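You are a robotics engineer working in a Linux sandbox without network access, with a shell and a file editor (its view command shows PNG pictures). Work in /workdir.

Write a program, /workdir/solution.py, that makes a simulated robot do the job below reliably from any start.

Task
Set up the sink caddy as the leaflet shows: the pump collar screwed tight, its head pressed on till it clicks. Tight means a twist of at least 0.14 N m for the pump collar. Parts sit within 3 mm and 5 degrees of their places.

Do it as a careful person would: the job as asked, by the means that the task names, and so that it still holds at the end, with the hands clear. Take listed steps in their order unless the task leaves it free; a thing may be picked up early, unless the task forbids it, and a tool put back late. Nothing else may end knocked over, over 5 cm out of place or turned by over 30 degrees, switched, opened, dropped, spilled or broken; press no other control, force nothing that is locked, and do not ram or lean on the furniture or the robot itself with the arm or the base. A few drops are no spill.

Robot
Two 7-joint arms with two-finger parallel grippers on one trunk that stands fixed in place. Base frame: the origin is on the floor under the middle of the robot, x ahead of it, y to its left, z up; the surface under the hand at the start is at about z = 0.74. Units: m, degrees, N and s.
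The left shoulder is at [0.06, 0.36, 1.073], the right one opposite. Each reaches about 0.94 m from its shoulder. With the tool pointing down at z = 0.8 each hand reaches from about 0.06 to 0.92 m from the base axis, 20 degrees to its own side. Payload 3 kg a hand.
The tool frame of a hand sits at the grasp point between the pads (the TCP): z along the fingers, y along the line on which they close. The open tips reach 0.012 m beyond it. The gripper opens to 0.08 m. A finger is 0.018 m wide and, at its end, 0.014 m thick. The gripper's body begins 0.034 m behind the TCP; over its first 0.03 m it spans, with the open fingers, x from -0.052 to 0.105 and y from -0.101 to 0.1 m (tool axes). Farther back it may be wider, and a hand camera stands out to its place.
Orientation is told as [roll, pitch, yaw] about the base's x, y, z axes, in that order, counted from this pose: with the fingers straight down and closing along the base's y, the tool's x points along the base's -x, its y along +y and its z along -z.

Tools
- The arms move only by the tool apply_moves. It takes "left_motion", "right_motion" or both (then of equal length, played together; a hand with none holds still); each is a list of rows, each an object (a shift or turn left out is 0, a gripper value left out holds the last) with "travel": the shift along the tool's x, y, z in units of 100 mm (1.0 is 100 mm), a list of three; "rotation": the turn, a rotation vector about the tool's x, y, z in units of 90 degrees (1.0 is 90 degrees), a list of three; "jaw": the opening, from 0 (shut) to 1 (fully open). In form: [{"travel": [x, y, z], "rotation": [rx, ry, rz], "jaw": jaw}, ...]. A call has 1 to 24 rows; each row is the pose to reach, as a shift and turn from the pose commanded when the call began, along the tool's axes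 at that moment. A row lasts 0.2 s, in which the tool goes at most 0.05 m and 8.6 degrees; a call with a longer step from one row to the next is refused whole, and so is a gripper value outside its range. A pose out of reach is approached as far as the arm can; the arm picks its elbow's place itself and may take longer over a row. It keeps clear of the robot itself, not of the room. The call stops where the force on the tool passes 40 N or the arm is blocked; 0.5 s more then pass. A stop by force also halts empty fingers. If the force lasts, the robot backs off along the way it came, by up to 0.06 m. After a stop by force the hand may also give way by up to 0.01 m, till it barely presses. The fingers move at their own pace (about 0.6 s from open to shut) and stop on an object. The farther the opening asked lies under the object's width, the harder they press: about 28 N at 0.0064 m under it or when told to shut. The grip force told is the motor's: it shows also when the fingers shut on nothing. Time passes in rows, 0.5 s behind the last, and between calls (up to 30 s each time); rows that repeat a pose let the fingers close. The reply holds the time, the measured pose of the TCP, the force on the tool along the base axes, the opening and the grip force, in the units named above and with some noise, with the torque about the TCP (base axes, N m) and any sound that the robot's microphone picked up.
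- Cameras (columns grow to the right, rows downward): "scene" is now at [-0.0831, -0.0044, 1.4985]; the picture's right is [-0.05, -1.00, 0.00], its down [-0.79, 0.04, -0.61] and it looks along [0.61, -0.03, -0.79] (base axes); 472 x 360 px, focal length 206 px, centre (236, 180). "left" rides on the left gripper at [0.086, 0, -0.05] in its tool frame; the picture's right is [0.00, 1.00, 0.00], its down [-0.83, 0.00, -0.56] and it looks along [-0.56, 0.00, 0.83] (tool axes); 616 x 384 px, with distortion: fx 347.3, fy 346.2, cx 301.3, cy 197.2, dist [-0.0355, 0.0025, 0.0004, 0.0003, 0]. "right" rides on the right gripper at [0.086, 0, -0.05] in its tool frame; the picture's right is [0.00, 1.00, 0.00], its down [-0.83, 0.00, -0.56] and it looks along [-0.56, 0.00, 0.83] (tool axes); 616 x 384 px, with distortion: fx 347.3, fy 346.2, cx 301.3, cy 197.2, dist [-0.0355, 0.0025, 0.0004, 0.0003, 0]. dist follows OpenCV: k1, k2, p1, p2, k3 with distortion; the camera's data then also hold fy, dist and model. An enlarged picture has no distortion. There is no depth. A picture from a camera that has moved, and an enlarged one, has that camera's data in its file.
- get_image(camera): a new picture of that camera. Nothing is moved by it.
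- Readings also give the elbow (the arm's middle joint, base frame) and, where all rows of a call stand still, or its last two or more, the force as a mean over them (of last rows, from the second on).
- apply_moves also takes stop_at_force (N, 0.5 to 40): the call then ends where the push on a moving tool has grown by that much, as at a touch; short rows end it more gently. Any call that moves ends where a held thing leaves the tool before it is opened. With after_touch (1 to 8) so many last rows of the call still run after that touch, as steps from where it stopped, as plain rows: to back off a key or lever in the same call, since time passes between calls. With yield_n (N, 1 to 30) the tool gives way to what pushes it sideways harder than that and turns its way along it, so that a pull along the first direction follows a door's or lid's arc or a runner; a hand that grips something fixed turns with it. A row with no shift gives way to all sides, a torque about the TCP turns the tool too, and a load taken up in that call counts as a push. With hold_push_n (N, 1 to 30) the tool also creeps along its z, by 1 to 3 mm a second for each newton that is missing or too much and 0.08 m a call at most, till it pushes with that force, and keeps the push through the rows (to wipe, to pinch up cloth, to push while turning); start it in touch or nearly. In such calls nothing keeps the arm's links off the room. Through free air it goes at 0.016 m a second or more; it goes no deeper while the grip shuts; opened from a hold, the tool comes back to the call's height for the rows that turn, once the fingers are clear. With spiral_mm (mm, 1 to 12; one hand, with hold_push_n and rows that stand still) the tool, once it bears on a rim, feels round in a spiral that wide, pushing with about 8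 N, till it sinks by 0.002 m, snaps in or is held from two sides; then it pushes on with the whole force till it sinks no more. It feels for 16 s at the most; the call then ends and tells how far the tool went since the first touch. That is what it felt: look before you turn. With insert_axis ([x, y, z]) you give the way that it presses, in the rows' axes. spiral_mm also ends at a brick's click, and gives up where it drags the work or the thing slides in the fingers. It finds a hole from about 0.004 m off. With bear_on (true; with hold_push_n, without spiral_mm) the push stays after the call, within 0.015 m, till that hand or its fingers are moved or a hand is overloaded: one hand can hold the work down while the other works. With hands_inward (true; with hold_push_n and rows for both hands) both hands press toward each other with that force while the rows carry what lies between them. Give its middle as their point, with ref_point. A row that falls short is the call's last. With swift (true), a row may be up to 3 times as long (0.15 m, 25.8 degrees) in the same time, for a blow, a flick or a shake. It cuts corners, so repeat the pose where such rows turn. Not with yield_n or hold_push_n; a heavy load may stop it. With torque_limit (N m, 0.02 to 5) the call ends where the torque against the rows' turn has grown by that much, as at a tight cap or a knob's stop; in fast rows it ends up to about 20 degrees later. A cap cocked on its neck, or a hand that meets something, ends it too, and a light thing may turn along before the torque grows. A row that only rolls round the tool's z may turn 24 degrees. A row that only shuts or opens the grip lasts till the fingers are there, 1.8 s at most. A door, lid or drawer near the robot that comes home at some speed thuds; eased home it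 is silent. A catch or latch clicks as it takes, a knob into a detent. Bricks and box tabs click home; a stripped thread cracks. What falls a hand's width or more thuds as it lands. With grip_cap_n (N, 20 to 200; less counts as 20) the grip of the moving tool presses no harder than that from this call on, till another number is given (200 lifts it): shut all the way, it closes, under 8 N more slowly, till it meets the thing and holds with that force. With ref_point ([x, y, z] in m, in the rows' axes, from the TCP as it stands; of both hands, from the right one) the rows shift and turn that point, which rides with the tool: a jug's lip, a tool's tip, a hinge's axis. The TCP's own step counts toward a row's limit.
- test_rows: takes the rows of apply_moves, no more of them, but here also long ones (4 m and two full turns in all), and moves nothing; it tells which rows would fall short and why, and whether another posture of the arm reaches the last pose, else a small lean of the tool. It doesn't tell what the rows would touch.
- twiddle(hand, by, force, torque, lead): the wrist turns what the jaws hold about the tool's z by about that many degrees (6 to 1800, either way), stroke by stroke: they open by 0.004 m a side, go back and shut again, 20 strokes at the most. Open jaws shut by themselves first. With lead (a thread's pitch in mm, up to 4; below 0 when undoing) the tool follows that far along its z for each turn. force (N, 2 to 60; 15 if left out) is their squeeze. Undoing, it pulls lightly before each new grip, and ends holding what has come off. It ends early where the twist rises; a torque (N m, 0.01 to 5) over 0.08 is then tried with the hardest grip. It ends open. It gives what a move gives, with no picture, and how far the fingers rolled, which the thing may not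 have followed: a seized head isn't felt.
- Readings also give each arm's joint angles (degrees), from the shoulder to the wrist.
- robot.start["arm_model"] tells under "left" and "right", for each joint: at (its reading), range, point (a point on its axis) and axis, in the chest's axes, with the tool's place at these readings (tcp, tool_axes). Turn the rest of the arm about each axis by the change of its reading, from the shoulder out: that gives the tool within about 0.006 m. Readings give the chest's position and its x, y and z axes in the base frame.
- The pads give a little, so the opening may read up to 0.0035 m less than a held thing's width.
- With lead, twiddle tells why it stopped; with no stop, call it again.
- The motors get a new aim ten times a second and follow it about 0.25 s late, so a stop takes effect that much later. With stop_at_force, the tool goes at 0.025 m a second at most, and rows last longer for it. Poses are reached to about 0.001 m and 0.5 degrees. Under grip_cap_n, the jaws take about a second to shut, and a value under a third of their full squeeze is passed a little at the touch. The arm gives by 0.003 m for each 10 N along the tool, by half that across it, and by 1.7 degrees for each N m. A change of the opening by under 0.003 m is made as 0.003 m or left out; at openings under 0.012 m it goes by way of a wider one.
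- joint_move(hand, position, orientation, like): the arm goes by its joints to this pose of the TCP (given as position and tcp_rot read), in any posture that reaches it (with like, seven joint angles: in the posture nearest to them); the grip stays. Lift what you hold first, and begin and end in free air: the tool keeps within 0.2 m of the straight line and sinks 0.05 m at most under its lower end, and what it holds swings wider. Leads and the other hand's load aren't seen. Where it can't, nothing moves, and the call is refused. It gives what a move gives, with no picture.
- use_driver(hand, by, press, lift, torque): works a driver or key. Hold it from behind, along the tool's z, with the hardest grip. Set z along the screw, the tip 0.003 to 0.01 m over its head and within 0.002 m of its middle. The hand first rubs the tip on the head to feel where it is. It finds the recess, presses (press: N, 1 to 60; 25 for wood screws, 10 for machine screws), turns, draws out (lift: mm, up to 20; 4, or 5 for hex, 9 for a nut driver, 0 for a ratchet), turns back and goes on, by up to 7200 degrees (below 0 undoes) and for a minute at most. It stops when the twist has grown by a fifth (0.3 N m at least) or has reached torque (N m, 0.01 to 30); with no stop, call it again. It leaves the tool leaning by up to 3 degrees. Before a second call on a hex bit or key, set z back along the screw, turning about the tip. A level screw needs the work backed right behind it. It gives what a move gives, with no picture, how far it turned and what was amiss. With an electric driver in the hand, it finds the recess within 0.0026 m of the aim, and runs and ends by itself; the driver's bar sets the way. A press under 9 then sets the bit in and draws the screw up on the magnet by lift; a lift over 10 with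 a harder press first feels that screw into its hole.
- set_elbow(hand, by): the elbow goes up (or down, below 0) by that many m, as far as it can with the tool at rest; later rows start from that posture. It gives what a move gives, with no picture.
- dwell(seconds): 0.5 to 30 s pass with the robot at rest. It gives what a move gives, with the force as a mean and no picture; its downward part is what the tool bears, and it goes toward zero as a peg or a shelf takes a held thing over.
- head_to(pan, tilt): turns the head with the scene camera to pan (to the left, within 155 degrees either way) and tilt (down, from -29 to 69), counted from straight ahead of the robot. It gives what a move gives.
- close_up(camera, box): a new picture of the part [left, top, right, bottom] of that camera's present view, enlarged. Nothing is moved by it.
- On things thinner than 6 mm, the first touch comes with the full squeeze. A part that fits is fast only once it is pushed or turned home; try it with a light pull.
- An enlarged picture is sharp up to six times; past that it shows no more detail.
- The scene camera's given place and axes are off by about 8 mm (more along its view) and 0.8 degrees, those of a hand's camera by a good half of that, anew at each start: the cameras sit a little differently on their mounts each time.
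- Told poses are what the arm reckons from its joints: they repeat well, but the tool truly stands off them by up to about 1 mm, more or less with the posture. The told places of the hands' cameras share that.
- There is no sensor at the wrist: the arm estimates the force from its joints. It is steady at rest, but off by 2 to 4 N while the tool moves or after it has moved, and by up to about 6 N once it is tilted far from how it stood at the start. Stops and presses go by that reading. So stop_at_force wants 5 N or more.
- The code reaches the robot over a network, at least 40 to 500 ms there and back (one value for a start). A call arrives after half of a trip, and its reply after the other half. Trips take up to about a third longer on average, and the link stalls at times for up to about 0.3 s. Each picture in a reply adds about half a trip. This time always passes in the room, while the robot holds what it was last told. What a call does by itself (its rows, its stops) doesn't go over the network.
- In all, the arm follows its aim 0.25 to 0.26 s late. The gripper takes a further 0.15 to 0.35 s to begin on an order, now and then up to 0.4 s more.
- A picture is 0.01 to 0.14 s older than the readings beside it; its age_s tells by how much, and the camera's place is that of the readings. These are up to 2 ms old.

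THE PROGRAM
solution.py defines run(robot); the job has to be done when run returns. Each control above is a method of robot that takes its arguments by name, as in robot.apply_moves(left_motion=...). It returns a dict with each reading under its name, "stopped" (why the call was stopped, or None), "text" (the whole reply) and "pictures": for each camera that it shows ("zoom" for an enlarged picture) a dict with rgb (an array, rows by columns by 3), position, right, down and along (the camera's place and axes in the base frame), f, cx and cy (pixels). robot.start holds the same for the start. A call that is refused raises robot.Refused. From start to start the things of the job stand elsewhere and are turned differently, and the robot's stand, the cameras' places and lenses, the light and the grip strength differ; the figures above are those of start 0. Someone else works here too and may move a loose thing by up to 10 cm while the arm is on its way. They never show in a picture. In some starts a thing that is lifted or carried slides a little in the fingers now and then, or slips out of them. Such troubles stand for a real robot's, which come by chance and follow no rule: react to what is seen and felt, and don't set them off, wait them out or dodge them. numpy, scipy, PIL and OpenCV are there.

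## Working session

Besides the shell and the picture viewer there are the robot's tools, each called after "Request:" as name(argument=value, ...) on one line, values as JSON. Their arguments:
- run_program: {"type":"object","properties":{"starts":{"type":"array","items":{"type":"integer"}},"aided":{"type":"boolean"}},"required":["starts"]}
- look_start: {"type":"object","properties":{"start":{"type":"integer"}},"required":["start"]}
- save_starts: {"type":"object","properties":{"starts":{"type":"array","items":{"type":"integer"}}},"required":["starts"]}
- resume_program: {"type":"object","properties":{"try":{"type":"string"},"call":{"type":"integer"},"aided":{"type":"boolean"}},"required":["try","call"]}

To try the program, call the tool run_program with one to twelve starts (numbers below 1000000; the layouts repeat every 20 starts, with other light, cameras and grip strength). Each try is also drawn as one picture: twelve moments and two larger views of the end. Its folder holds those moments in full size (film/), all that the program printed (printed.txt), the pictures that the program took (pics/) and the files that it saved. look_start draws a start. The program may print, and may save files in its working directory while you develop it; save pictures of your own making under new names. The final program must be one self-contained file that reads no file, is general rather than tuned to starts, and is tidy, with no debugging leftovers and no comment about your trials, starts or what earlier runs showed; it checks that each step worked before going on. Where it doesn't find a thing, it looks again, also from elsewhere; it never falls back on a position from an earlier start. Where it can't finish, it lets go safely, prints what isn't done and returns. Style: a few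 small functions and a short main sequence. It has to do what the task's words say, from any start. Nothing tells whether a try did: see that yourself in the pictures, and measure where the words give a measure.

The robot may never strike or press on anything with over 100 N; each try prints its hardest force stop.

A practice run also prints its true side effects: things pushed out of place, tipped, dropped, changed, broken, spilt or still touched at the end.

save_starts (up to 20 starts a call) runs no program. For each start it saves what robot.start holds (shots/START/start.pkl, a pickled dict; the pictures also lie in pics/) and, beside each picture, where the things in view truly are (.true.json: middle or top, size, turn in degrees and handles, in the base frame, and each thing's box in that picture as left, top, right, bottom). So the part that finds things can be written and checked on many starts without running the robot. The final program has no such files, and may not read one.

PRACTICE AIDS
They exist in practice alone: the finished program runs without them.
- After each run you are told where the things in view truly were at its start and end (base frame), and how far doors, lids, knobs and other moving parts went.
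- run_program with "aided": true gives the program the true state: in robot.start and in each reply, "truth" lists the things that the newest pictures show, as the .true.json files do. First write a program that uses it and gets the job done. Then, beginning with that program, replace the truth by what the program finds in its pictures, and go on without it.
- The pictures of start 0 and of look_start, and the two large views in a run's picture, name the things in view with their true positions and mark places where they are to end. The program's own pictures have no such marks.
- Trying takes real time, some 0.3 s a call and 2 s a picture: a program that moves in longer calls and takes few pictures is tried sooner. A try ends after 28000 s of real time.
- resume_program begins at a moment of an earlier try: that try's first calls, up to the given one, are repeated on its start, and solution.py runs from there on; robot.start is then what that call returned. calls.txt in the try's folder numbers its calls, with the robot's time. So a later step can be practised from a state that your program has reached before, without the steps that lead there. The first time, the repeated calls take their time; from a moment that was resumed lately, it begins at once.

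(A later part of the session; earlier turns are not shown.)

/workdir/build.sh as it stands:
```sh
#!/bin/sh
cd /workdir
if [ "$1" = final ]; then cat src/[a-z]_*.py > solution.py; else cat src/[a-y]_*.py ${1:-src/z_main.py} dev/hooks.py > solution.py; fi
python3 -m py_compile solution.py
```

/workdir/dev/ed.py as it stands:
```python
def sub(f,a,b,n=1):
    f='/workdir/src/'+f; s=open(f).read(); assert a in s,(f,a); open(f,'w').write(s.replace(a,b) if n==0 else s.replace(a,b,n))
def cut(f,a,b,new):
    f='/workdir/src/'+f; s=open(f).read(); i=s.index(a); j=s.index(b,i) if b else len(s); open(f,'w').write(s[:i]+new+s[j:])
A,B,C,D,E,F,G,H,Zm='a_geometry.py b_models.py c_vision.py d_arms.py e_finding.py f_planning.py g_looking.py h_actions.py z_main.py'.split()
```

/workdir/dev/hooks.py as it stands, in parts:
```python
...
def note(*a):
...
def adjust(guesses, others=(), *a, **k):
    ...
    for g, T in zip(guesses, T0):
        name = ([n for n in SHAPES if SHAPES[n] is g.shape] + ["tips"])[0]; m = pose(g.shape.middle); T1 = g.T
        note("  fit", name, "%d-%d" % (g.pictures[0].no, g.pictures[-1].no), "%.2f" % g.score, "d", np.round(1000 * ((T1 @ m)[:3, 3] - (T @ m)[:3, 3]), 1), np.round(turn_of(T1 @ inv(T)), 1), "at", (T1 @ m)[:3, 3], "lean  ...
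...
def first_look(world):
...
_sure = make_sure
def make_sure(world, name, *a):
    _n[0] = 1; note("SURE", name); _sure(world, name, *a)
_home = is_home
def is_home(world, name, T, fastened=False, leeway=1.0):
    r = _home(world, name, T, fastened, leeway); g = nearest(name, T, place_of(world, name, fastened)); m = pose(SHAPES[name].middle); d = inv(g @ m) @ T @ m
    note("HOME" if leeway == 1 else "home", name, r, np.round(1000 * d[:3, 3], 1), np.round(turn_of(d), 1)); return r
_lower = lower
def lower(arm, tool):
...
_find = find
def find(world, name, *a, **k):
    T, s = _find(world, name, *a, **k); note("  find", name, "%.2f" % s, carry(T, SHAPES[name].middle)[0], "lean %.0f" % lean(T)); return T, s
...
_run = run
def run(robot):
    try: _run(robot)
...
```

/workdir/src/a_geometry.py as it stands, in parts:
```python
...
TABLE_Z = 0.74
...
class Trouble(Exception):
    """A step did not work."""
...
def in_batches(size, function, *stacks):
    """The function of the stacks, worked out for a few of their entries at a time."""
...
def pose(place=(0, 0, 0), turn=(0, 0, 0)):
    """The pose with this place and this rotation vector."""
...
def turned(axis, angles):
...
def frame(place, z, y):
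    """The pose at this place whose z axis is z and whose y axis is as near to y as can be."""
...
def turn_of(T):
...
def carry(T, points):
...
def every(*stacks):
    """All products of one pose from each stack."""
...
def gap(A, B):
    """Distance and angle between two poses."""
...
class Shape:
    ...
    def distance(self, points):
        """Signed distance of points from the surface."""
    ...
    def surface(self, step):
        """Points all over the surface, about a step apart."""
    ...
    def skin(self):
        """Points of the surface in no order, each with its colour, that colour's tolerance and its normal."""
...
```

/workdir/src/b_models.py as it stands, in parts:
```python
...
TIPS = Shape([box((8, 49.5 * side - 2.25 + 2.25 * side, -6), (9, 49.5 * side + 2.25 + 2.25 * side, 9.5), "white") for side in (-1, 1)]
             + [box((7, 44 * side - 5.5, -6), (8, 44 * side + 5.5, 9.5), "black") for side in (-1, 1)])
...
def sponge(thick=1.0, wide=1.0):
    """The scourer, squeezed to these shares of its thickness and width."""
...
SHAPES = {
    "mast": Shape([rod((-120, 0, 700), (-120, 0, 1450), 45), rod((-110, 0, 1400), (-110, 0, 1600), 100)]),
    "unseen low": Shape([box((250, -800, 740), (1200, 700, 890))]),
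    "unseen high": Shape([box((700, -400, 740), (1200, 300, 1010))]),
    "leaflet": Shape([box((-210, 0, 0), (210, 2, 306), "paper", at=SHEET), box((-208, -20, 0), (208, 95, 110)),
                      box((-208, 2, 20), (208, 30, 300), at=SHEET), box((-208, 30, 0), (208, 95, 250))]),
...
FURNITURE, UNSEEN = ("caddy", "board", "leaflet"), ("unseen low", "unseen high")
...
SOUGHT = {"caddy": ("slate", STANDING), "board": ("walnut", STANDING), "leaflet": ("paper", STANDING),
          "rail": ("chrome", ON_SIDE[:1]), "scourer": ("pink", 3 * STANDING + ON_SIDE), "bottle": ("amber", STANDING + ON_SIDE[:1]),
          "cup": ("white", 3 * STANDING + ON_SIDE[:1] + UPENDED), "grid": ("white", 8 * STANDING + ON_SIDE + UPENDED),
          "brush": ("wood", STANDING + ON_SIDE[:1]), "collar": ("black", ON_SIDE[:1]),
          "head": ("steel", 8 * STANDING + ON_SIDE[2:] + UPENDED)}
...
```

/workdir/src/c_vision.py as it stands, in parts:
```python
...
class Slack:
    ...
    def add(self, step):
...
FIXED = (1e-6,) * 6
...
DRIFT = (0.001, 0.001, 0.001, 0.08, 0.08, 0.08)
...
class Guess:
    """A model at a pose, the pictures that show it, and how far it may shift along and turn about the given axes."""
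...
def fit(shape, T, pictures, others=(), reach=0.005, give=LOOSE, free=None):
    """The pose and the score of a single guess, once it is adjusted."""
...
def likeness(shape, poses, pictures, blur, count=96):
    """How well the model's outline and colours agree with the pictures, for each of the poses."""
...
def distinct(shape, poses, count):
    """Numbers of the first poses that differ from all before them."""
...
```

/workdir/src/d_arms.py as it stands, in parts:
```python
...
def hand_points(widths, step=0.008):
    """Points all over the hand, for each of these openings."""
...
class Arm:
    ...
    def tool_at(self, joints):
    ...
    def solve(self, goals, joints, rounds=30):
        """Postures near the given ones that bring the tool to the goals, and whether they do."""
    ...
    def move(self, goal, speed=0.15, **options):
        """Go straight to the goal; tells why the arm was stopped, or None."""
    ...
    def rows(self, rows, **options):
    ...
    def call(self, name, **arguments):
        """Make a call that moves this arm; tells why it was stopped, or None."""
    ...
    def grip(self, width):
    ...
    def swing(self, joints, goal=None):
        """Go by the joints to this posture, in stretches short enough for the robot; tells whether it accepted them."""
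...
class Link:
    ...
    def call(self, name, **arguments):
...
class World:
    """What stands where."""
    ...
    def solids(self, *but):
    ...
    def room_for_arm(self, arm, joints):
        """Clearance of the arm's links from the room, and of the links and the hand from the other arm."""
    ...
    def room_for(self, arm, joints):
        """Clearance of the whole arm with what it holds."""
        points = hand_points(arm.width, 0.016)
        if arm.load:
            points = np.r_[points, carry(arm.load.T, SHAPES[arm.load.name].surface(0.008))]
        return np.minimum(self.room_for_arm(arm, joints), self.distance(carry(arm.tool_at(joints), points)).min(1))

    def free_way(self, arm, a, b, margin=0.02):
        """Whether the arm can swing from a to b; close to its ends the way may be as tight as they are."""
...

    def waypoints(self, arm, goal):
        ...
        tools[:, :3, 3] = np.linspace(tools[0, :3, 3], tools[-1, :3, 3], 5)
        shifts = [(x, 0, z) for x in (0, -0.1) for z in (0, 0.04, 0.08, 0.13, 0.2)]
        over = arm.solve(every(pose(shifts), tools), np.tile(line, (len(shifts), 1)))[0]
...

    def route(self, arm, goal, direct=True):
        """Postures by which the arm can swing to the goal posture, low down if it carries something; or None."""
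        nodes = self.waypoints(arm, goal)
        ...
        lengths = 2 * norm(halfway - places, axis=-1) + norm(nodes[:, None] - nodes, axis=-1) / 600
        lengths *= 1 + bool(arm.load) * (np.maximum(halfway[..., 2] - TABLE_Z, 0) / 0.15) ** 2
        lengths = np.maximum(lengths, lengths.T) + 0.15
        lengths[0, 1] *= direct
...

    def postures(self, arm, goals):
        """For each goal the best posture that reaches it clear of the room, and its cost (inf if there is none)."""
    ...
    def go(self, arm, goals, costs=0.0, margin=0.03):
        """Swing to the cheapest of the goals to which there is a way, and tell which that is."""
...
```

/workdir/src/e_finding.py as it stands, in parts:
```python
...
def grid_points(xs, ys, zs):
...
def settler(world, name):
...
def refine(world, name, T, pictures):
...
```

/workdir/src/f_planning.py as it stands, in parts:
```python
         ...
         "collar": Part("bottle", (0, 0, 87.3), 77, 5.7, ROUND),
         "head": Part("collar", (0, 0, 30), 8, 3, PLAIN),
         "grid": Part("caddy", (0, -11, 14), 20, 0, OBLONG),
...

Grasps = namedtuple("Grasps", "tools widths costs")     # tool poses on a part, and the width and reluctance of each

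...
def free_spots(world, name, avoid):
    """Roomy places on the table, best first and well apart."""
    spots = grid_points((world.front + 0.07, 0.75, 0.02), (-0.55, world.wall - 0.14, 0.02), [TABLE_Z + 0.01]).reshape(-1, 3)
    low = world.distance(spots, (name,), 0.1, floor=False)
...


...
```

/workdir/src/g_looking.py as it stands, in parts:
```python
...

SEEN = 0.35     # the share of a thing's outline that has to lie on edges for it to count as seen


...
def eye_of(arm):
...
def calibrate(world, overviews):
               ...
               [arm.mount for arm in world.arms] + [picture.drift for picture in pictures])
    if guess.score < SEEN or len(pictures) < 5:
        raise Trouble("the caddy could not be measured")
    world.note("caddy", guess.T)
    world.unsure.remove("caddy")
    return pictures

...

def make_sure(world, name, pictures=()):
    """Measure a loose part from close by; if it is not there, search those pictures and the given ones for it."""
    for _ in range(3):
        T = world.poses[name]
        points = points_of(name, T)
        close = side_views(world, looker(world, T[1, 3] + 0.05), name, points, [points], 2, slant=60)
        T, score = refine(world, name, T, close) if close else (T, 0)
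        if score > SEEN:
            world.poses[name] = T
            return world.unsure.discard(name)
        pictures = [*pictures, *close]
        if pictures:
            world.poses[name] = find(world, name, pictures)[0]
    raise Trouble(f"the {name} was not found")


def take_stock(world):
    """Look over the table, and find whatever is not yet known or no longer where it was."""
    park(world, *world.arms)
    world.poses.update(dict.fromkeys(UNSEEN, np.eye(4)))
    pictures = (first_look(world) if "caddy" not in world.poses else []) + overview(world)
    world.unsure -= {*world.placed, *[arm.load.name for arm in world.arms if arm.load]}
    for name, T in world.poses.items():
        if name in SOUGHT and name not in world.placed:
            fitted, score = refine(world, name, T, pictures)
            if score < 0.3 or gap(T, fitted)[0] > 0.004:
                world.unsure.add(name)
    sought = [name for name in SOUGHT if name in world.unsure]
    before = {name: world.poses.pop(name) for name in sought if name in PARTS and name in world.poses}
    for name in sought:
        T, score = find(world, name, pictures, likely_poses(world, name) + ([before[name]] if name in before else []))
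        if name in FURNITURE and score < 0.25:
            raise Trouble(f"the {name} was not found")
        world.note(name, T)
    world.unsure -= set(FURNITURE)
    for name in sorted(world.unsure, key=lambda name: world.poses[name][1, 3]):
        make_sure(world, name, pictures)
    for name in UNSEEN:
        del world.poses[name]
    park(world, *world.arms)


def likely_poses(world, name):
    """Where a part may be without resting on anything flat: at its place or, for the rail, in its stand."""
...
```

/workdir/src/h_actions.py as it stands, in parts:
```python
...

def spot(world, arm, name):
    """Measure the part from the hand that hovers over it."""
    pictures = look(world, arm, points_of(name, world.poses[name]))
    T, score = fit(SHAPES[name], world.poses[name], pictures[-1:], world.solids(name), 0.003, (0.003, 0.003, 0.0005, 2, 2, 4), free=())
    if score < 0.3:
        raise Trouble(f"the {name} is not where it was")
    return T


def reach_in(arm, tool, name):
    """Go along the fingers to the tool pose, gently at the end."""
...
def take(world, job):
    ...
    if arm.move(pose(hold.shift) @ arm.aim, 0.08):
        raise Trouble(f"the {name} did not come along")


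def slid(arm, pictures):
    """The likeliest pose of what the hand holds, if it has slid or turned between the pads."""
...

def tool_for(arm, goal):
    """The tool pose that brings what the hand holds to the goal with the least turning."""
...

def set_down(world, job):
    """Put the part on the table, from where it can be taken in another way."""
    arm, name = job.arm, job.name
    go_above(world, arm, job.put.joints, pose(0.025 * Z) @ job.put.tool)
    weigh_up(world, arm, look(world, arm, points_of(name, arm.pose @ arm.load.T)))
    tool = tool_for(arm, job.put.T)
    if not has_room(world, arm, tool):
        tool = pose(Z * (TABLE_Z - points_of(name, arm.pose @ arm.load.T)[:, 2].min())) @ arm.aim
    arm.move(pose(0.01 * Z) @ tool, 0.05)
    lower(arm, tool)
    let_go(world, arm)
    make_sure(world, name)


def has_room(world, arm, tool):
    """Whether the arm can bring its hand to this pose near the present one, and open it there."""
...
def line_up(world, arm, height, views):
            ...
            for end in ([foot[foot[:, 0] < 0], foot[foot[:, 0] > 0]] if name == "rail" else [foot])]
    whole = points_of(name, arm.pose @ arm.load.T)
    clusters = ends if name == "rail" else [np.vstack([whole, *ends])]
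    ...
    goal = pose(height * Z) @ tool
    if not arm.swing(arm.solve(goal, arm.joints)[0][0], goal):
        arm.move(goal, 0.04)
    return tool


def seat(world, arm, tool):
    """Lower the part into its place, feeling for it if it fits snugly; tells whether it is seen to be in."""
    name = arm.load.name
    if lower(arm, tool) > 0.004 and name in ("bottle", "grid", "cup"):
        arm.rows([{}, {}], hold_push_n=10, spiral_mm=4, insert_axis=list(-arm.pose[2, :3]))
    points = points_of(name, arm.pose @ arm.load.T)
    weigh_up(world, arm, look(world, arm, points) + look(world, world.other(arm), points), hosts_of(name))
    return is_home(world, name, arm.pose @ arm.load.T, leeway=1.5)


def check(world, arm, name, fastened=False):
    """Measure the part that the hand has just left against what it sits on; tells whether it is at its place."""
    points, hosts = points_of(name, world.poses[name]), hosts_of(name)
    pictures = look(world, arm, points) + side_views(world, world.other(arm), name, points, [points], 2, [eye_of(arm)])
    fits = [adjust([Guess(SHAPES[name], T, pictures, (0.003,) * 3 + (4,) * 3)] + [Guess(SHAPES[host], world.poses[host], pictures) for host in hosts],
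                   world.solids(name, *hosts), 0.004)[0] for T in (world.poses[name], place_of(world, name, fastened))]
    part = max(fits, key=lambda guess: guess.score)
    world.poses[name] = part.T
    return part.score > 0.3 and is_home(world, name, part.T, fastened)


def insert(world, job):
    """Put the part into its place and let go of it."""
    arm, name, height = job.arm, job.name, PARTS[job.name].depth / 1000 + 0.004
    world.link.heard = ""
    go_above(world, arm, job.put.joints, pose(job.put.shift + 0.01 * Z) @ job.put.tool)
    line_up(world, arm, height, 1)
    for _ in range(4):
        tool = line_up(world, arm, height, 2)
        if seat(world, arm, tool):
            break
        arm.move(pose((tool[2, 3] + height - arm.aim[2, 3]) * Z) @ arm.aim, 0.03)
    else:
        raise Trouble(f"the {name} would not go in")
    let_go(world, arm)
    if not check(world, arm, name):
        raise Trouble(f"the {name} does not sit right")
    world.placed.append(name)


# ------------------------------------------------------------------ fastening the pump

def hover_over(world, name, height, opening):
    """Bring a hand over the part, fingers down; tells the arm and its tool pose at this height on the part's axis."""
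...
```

```bash
cd /workdir/dev && python3 - <<'EOF'
from ed import *
# --- room for a part that slides, and keep loads over the table
cut(D,'''        points = hand_points(arm.width, 0.016)
''','    def free_way','''        tools = arm.tool_at(joints)
        points = carry(tools, hand_points(arm.width, 0.016))
        if arm.load:
            load = carry(tools @ arm.load.T, SHAPES[arm.load.name].surface(0.008))
            points = np.concatenate([points, load, load - 0.02 * Z], 1)
        return np.minimum(self.room_for_arm(arm, joints), self.distance(points).min(1))

''')
sub(D,'"""Clearance of the whole arm with what it holds."""','"""Clearance of the whole arm with what it holds, even if that slides down a little."""')
sub(D,'''        lengths *= 1 + bool(arm.load) * (np.maximum(halfway[..., 2] - TABLE_Z, 0) / 0.15) ** 2
''','''        if arm.load:
            overhang = np.maximum(self.front + 0.07 - np.minimum(halfway[..., 0], places[:, 0]), 0)
            lengths *= 1 + ((halfway[..., 2] - TABLE_Z) / 0.15) ** 2 + (overhang / 0.02) ** 2
''')
sub(D,'low down if it carries something; or None','low over the table if it carries something; or None')
sub(D,'shifts = [(x, 0, z) for x in (0, -0.1) for z in (0, 0.04, 0.08, 0.13, 0.2)]','shifts = [(x, 0, z) for x in (0, -0.1, 0.07) for z in (0, 0.04, 0.08, 0.13, 0.2)]')
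# --- places
sub(F,'Part("collar", (0, 0, 30), 8, 3, PLAIN)','Part("collar", (0, 0, 30), 4, 6.5, PLAIN)')
cut(F,'def is_home','Grasps = namedtuple','''def is_home(world, name, T, leeway=1.0, fastened=False):
    """Whether the part at T is well within 3 mm and 5 degrees of its place, or on its way there if yet to be fastened."""
    goal, middle = nearest(name, T, place_of(world, name, True)), pose(SHAPES[name].middle)
    shift, play = (T @ middle - goal @ middle)[:3, 3], 0 if fastened else PARTS[name].draw / 1000
    shift[2] -= np.clip(shift[2], 0, play)
    return norm(shift) < leeway * 0.002 and gap(T, goal)[1] < leeway * (6 if play else 3.2)


''')
sub(F,'grid_points((world.front + 0.07, 0.75, 0.02)','grid_points((world.front + 0.1, 0.75, 0.02)')
# --- looking
sub(G,'''SEEN = 0.35     # the share of a thing's outline that has to lie on edges for it to count as seen
''','''LIKELY, CERTAIN = 0.42, 0.6     # shares of a thing's outline that lie on edges; below the second, other poses are tried
''')
sub(G,'guess.score < SEEN or','guess.score < 0.35 or')
cut(G,'def make_sure','def likely_poses','''def make_sure(world, name, pictures=()):
    """Measure a thing from close by; in doubt, search those pictures and the given ones for it."""
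    for _ in range(3):
        T = world.poses[name]
        points = points_of(name, T)
        close = side_views(world, looker(world, T[1, 3] + 0.05), name, points, [points], 2, slant=60)
        if close:
            pictures = [*pictures, *close]
            T, score = refine(world, name, T, close)
            world.note(name, T if score > CERTAIN else find(world, name, close if score > LIKELY else pictures, [T])[0])
            if score > LIKELY and is_same(name, T, world.poses[name]):
                return world.unsure.discard(name)
    raise Trouble(f"the {name} was not found")


def take_stock(world):
    """Look over the table, and find whatever is not yet known or no longer where it was."""
    park(world, *world.arms)
    world.poses.update(dict.fromkeys(UNSEEN, np.eye(4)))
    pictures = (first_look(world) if "caddy" not in world.poses else []) + overview(world)
    if len(pictures) < 4:
        raise Trouble("the table could not be looked over")
    for name, T in world.poses.items():
        if name in SOUGHT and name not in world.placed:
            fitted, score = refine(world, name, T, pictures)
            if score < 0.3 or not is_same(name, T, fitted):
                world.unsure.add(name)
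    sought = [name for name in SOUGHT if name in world.unsure]
    before = {name: [world.poses.pop(name)] for name in sought if name in PARTS and name in world.poses}
    for name in sought:
        T, score = find(world, name, pictures, likely_poses(world, name) + before.get(name, []))
        if name in FURNITURE and score < 0.25:
            raise Trouble(f"the {name} was not found")
        world.note(name, T)
    world.unsure -= {"board", "leaflet"}
    for name in sorted(world.unsure, key=lambda name: world.poses[name][1, 3]):
        make_sure(world, name, pictures)
    for name in UNSEEN:
        del world.poses[name]
    park(world, *world.arms)


''')
sub(E,'''def find(world''','''def is_same(name, A, B):
    """Whether the thing takes up the same space at both poses."""
    return np.abs(SHAPES[name].distance(carry(inv(B) @ A, SHAPES[name].skin()[:300, :3]))).max() < 0.002 + 0.03 * SHAPES[name].radius


def find(world''')
# --- actions
cut(H,'def spot(','def reach_in','''def spot(world, arm, name):
    """Measure the part from the hand that hovers over it."""
    pictures = look(world, arm, points_of(name, world.poses[name]))
    T, score = fit(SHAPES[name], world.poses[name], pictures[-1:], world.solids(name), 0.003, (0.003, 0.003, 0.0005, 2, 2, 4), free=())
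    if score < 0.3 or score < 0.5 and name not in world.placed and not is_same(name, T, find(world, name, pictures, [T])[0]):
        raise Trouble(f"the {name} is not where it was")
    return T


''')
sub(H,'''        raise Trouble(f"the {name} did not come along")
''','''        raise Trouble(f"the {name} did not come along")
    weigh_up(world, arm, look(world, arm, held_points(arm)))
''')
cut(H,'def slid(','def tool_for','''def held_points(arm):
    return points_of(arm.load.name, arm.pose @ arm.load.T)


def held_shape(arm):
    """The model of what the hand holds; the scourer is as thin as the fingers squeeze it."""
    name, held, width = arm.load
    return sponge(*np.where(np.abs(held[1, :2]) > 0.7, round(arm.width / width - 0.01, 2), 1)) if name == "scourer" else SHAPES[name]


def slid(arm, pictures):
    """The likeliest poses of what the hand holds, if it has slid or turned between the pads."""
    x, z, angle = grid_points((-0.024, 0.025, 0.002), (-0.012, 0.04, 0.002), np.arange(-48, 49, 3)).reshape(-1, 3).T
    shape, poses = held_shape(arm), arm.pose @ pose(np.outer(x, X) + np.outer(z, Z), np.outer(angle, Y)) @ arm.load.T
    poses = poses[np.argsort(-in_batches(4000, lambda some: likeness(shape, some, pictures, 0.002, 48), poses))[:300]]
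    poses = poses[np.argsort(-likeness(shape, poses, pictures, 0.001))]
    return poses[distinct(shape, poses, 2)]


def weigh_up(world, arm, pictures, hosts=()):
    """Measure, in the same pictures, how the part sits in the hand and where the things stand that are to take it."""
    def fitted(T):
        guesses = [Guess(SHAPES[host], world.poses[host], pictures, (0.0015, 0.0015, 0.001) + (0.1 if host == "caddy" else 1,) * 2 + (0.5,))
                   for host in hosts]
        return adjust(guesses + [Guess(held_shape(arm), T, pictures, (0.004, 0.0005, 0.004, 2, 8, 2), arm.pose)], world.solids(*hosts), 0.004)

    for picture in pictures:
        picture.drift.spread = np.array(FIXED) if picture.mount is arm.mount else 1.5 * np.array(DRIFT)
    *bases, part = fitted(arm.pose @ arm.load.T)
    for T in slid(arm, pictures) if part.score < CERTAIN else ():
        other = fitted(T)
        if other[-1].score > max(part.score + 0.07, LIKELY):
            *bases, part = other
    if part.score > 0.3:
        arm.load = arm.load._replace(T=inv(arm.pose) @ part.T)
    for host, base in zip(hosts, bases):
        if base.score < 0.35:
            raise Trouble(f"the {host} is not where it was")
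        world.note(host, base.T)


''')
cut(H,'def set_down','def has_room','''def set_down(world, job):
    """Put the part on the table, from where it can be taken in another way."""
    arm, name = job.arm, job.name
    go_above(world, arm, job.put.joints, pose(0.045 * Z) @ job.put.tool)
    weigh_up(world, arm, look(world, arm, held_points(arm)))
    tool = tool_for(arm, job.put.T)
    if not has_room(world, arm, tool):
        tool = pose(Z * (TABLE_Z - held_points(arm)[:, 2].min())) @ arm.aim
    lower(arm, tool)
    let_go(world, arm)
    world.poses[name] = settler(world, name)(world.poses[name][None])[0]
    make_sure(world, name)


''')
sub(H,'whole = points_of(name, arm.pose @ arm.load.T)','whole = held_points(arm)')
sub(H,'''    if not arm.swing(arm.solve(goal, arm.joints)[0][0], goal):
        arm.move(goal, 0.04)
''','''    if gap(arm.pose, goal)[0] > 0.005 and arm.move(goal, stop_at_force=10):
        raise Trouble(f"the {name} met something over its place")
    if not arm.swing(arm.solve(goal, arm.joints)[0][0], goal):
        arm.move(goal, stop_at_force=10)
''')
cut(H,'def seat(','# ------------------------------------------------------------------ fastening','''def seat(world, arm, tool):
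    """Lower the part into its place, feeling for it if it fits snugly; tells whether it is seen to be in."""
    name, down = arm.load.name, list(-arm.pose[2, :3])
    if lower(arm, tool) > 0.003 and name in ("bottle", "head", "grid", "cup"):
        arm.rows([{}] * 2, hold_push_n=10, spiral_mm=3, insert_axis=down)
    elif name == "head":
        arm.rows([{}] * 6, hold_push_n=12, insert_axis=down)
    weigh_up(world, arm, [picture for camera in world.arms for picture in look(world, camera, held_points(arm))], hosts_of(name))
    return is_home(world, name, arm.pose @ arm.load.T, 1.5)


def check(world, arm, name, leeway=1.0, fastened=False):
    """Measure the part that the hand has just left against what it sits on; tells whether it is at its place."""
    points, hosts = points_of(name, world.poses[name]), hosts_of(name)
    pictures = look(world, arm, points) + side_views(world, world.other(arm), name, points, [points], 2, [eye_of(arm)])
    fits = [adjust([Guess(SHAPES[name], T, pictures, (0.003,) * 3 + (4,) * 3)] + [Guess(SHAPES[host], world.poses[host], pictures) for host in hosts],
                   world.solids(name, *hosts), 0.004)[0] for T in (world.poses[name], place_of(world, name, fastened))]
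    part = max(fits, key=lambda guess: guess.score)
    world.poses[name] = part.T
    return part.score > 0.35 and is_home(world, name, part.T, leeway, fastened)


def insert(world, job):
    """Put the part into its place and let go of it."""
    arm, name, height = job.arm, job.name, PARTS[job.name].depth / 1000 + 0.004
    world.link.heard = ""
    go_above(world, arm, job.put.joints, pose((height + 0.04) * Z) @ job.put.tool)
    line_up(world, arm, height, 1)
    for _ in range(4):
        tool = line_up(world, arm, height, 2)
        if seat(world, arm, tool):
            break
        arm.move(pose((tool[2, 3] + height - arm.aim[2, 3]) * Z) @ arm.aim, 0.03)
    else:
        raise Trouble(f"the {name} would not go in")
    let_go(world, arm)
    if not check(world, arm, name, 2.5 if name in FASTENINGS else 1):
        raise Trouble(f"the {name} does not sit right")
    world.placed.append(name)


''')
cut(H,'def hover_over',None,'''def hover_over(world, name, height, opening, turns=ROUND[::2]):
    """Bring a hand over the part, fingers down; tells the arm and its tool pose at this height on the part's axis."""
    park(world, *world.arms)
    tools = every(frame(carry(world.poses[name], height * Z)[0], -Z, world.poses[name][:3, 0]), turns)
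    arm = min(world.arms, key=lambda arm: world.postures(arm, tools)[1].min())
    arm.grip(opening)
    tool = tools[world.go(arm, tools @ pose(-HOVER * Z), margin=0.015)]
    tool[:3, 3] = carry(spot(world, arm, name), height * Z)[0]
    return arm, tool


def screw(world):
    """Turn the collar down on the bottle till the twist is well over the one asked for."""
    arm, tool = hover_over(world, "collar", 0.011, 0.033 + SPARE)
    reach_in(arm, tool, "collar")
    tight = any("rose to the torque" in str(arm.call("twiddle", hand=arm.side, by=720, force=20, torque=0.2, lead=3)) for _ in range(3))
    world.poses["collar"] = pose((arm.pose[2, 3] - tool[2, 3]) * Z) @ world.poses["collar"]
    draw_back(arm, 0.033)
    if not (check(world, arm, "collar", 1.3, fastened=True) and tight):
        raise Trouble("the collar is not tight")


def aim_spout(world):
    """Turn the head on its stem if the spout does not point to the front."""
    for _ in range(3):
        angle = turn_of(place_of(world, "head") @ inv(world.poses["head"]))[2]
        if abs(angle) > 2.2:
            arm, tool = hover_over(world, "head", 0.014, 0.025 + SPARE, OBLONG)
            reach_in(arm, tool, "head")
            arm.grip(0)
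            arm.move(tool @ turned(Z, -angle))
            draw_back(arm, 0.025)
            world.poses["head"] = world.poses["head"] @ turned(Z, angle)
            check(world, arm, "head")


def press(world):
    """Push the head down with the shut fingers, harder each time, till it clicks."""
    aim_spout(world)
    arm, tool = hover_over(world, "head", 0.034, 0)
    reach_in(arm, pose(0.004 * Z) @ tool, "head")
    for force, speed in ((28, 0.006), (39, 0.008), (39, 0.02)):
        if "snap" not in world.link.heard:
            arm.move(pose(-0.024 * Z) @ tool, speed, stop_at_force=force)
            arm.move(pose(0.004 * Z) @ tool, 0.03)
    arm.move(tool @ pose(-HOVER * Z), 0.08)
    if not (check(world, arm, "head", 1.3, fastened=True) and "snap" in world.link.heard):
        raise Trouble("the head is not pressed on")


FASTENINGS = {"collar": screw, "head": press}
''')
cut(Zm,'def run(',None,'''def get_bearings(world):
    """Learn where things are; while a hand is full, only the caddy is looked for."""
    if any(arm.load for arm in world.arms):
        make_sure(world, "caddy")
        park(world, *world.arms)
    else:
        take_stock(world)


def run(robot):
    world, setbacks, informed = World(robot), Counter(), False
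    for _ in range(40):
        name = unfinished(world)[0]
        try:
            if not informed:
                get_bearings(world)
                informed = True
            advance(world, name, setbacks[name])
        except Trouble as trouble:
            print(trouble)
            setbacks[name], informed = setbacks[name] + 1, False
            back_off(world)
        if not unfinished(world) or setbacks[name] > 3:
            break
    print("not done:", unfinished(world))
''')
sub(G,'''    world.unsure.remove("caddy")''','''    world.unsure.discard("caddy")''')
s=open('/workdir/dev/hooks.py').read()
s=s.replace('''def is_home(world, name, T, fastened=False, leeway=1.0):
    r = _home(world, name, T, fastened, leeway);''','''def is_home(world, name, T, leeway=1.0, fastened=False):
    r = _home(world, name, T, leeway, fastened);''').replace('"HOME" if leeway == 1 else "home"','"home" if leeway == 1.5 else "HOME"')
s=s.replace('''+ ["tips"])[0]''','''+ ["tips" if g.shape is TIPS else "scourer"])[0]''')
open('/workdir/dev/hooks.py','w').write(s)
EOF
cd ..; ./build.sh; grep -n "SEEN" src/*.py | grep -v UNSEEN; python3 - <<'EOF'
import sys; sys.path.insert(0,'/workdir/dev')
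import os; os.chdir('/workdir/dev')
from lib import *
print(sponge() is SHAPES['scourer'], is_same('collar',np.eye(4),turned(Z,40.)), is_same('head',np.eye(4),turned(Z,3.)),is_same('head',np.eye(4),turned(Z,8.)), is_same('bottle',np.eye(4),turned(Z,90.)),is_same('leaflet',np.eye(4),pose((0,0.006,0))))
EOF
```

```text
True True True False True True
```

```bash
cd /workdir && ls && wc -l src/*.py && cat build.sh && cat dev/hooks.py && cat dev/lg.sh && cat dev/ed.py
```

```text
__pycache__
bak
build.sh
dev
m.png
pics
runs
shots
solution.py
src
start0
  266 src/a_geometry.py
   56 src/b_models.py
  252 src/c_vision.py
  296 src/d_arms.py
  119 src/e_finding.py
  229 src/f_planning.py
  188 src/g_looking.py
  250 src/h_actions.py
   57 src/z_main.py
 1713 total
#!/bin/sh
cd /workdir
if [ "$1" = final ]; then cat src/[a-z]_*.py > solution.py; else cat src/[a-y]_*.py ${1:-src/z_main.py} dev/hooks.py > solution.py; fi
python3 -m py_compile solution.py


# ---- dev hooks
import pickle as _pk, time as _tm, traceback as _tb, os as _os
_log = open("log.txt", "w"); _W = [None]; _n = [0]; _pics = []; _calls = [0]; _truth = {}
def note(*a):
    t = _W[0].link.now.get("t", 0) if _W[0] else 0
    print("%6.1f #%d" % (t, _calls[0]), *[np.round(x, 4).tolist() if isinstance(x, (np.ndarray, float, np.floating)) else x for x in a], file=_log, flush=True)
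_World_init = World.__init__
def _wi(self, robot):
    _World_init(self, robot); _W[0] = self
World.__init__ = _wi
_call = Link.call
def _c(self, name, **a):
    _calls[0] += 1
    if not _truth: _truth.update({t["name"]: t for t in self.now.get("truth", [])})
    try: r = _call(self, name, **a)
    except Trouble as e: note("REFUSED", e); raise
    if name not in ("get_image", "close_up", "dwell"):
        side = a.get("hand") or ("left" if "left_motion" in a else "right")
        opts = {k: v for k, v in a.items() if k not in ("left_motion", "right_motion", "position", "orientation", "like", "hand", "insert_axis")}
        extra = {k: v for k, v in r.items() if not k.startswith(("left", "right", "chest", "head", "stop")) and k not in ("text", "pictures", "t", "truth", "stopped") or "went since" in k}
        rows = a.get(side + "_motion", [])
        note("   ", name[:5], side[0], len(rows), "jaw" if rows and "jaw" in rows[-1] else "", opts or "", "p", np.array(r[side + "_position"]), "F", np.round(r[side + "_force"], 1), "w", r[side + "_gripper_width"], r[side + "_finger_force"], (r["stopped"] or "").split(":", 1)[-1].split(";")[0][:60], extra or "")
    for t in r.get("truth", []): _truth.setdefault(t["name"], t)
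    return r
Link.call = _c
_move = Arm.move
def _mv(self, goal, *a, **k):
    r = _move(self, goal, *a, **k)
    if not r and gap(self.pose, goal)[0] > 0.0012: note("         off", np.round(1000 * (self.pose[:3, 3] - goal[:3, 3]), 1), np.round(turn_of(self.pose @ inv(goal)), 1))
    return r
Arm.move = _mv
_Pinit = Picture.__init__
def _pi(self, data, tool, mount, drift, *a):
    _Pinit(self, data, tool, mount, drift, *a); self.rgb = data["rgb"]; self.no = len(_pics)
    w = _W[0]
    if (tool == np.eye(4)).all(): self.no = -1; return
    _pics.append(dict({k: v for k, v in data.items() if k != "rgb"}, rgb=cv2.imencode(".jpg", data["rgb"], [1, 95])[1], cam=[x.side for x in w.arms if x.mount is mount][0], call=_calls[0],
                      tools=[(x.pose, x.width, x.load and tuple(x.load)) for x in w.arms], joints=[x.joints for x in w.arms], poses=dict(w.poses), done=list(w.placed), drift=id(drift)))
Picture.__init__ = _pi
_adjust = adjust
def adjust(guesses, others=(), *a, **k):
    T0 = [g.T for g in guesses]; _adjust(guesses, others, *a, **k); ims = {}
    for g, T in zip(guesses, T0):
        name = ([n for n in SHAPES if SHAPES[n] is g.shape] + ["tips" if g.shape is TIPS else "scourer"])[0]; m = pose(g.shape.middle); T1 = g.T
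        note("  fit", name, "%d-%d" % (g.pictures[0].no, g.pictures[-1].no), "%.2f" % g.score, "d", np.round(1000 * ((T1 @ m)[:3, 3] - (T @ m)[:3, 3]), 1), np.round(turn_of(T1 @ inv(T)), 1), "at", (T1 @ m)[:3, 3], "lean %.1f" % lean(T1))
        if len(g.pictures) < 10 and name != "tips" and _n[0]:
            for P in g.pictures:
                im = ims.setdefault(P.no, [P.rgb[:, :, ::-1].copy(), ""]); im[1] += " %s %.2f" % (name, g.score); pts = carry(T1, g.shape.outline(carry(inv(T1), P.camera[:3, 3])[0])[0])
                pts = pts[~P.hidden(pts, list(others) + [(h.shape, h.T) for h in guesses if h is not g])] if len(pts) else pts
                for u in P.pixels(pts): cv2.circle(im[0], tuple(int(round(x * 8)) for x in u), 6, (0, 255, 0) if g is guesses[-1] else (255, 255, 0), -1, cv2.LINE_AA, 3)
    for no, (im, txt) in ims.items():
        cv2.putText(im, txt, (4, 376), 0, 0.55, (0, 255, 255), 1); cv2.imwrite("o%03d.jpg" % no, im, [1, 85])
    return guesses
_first = first_look
def first_look(world):
    r = _first(world); note("first", [np.round(a.mount.offset * [1000, 1000, 1000, 1, 1, 1], 2).tolist() for a in world.arms], world.wall, world.front); return r
_stock = take_stock
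def take_stock(world):
    note("STOCK", sorted(world.unsure)); _stock(world); note("STOCK done")
_sure = make_sure
def make_sure(world, name, *a):
    _n[0] = 1; note("SURE", name); _sure(world, name, *a)
_home = is_home
def is_home(world, name, T, leeway=1.0, fastened=False):
    r = _home(world, name, T, leeway, fastened); g = nearest(name, T, place_of(world, name, fastened)); m = pose(SHAPES[name].middle); d = inv(g @ m) @ T @ m
    note("home" if leeway == 1.5 else "HOME", name, r, np.round(1000 * d[:3, 3], 1), np.round(turn_of(d), 1)); return r
_lower = lower
def lower(arm, tool):
    r = _lower(arm, tool); note("short", arm.load.name, round(1000 * r, 1)); return r
_find = find
def find(world, name, *a, **k):
    T, s = _find(world, name, *a, **k); note("  find", name, "%.2f" % s, carry(T, SHAPES[name].middle)[0], "lean %.0f" % lean(T)); return T, s
_plan = plan
def plan(world, name, *a, **k):
    t = _tm.process_time(); p = _plan(world, name, *a, **k)
    note("PLAN", p.name, p.arm.side, "w %.0f tilt %.0f/%.0f" % (p.width * 1000, 180 - lean(p.take.tool), 180 - lean(p.put.tool)), "final" if p.final else p.put.T[:2, 3], "%.0fs" % (_tm.process_time() - t)); return p
_Tinit = Trouble.__init__
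def _ti(self, *a): Exception.__init__(self, *a); note("noway" if isinstance(self, NoWay) else "TROUBLE", *a)
Trouble.__init__ = _ti
_run = run
def run(robot):
    try: _run(robot)
    except Exception: _log.write(_tb.format_exc()); print(_tb.format_exc().splitlines()[-1])
    w = _W[0]; note("END", w.placed, w.fastened, "cpu %.0f" % _tm.process_time(), "MB", __import__("resource").getrusage(0).ru_maxrss // 1024)
    _pk.dump(dict(pics=_pics, mounts={a.side: (a.mount.offset, a.mount.table_colour, a.mount.base) for a in w.arms}, poses=w.poses, wall=w.wall, front=w.front, done=w.placed, truth=_truth, start={k: v for k, v in robot.start.items() if k != "pictures"}), open("data.pkl", "wb"))
#!/bin/sh
grep -E "PLAN|short|HOME|home|TROUBLE|noway|REFUS|heard|twidd|END|STOCK \[|Error|limit at" /workdir/runs/$1/log.txt | cut -c1-${2:-150} | sed -e 's/, /,/g' -e "s/{'by.*} p/p/"
def sub(f,a,b,n=1):
    f='/workdir/src/'+f; s=open(f).read(); assert a in s,(f,a); open(f,'w').write(s.replace(a,b) if n==0 else s.replace(a,b,n))
def cut(f,a,b,new):
    f='/workdir/src/'+f; s=open(f).read(); i=s.index(a); j=s.index(b,i) if b else len(s); open(f,'w').write(s[:i]+new+s[j:])
A,B,C,D,E,F,G,H,Zm='a_geometry.py b_models.py c_vision.py d_arms.py e_finding.py f_planning.py g_looking.py h_actions.py z_main.py'.split()
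```

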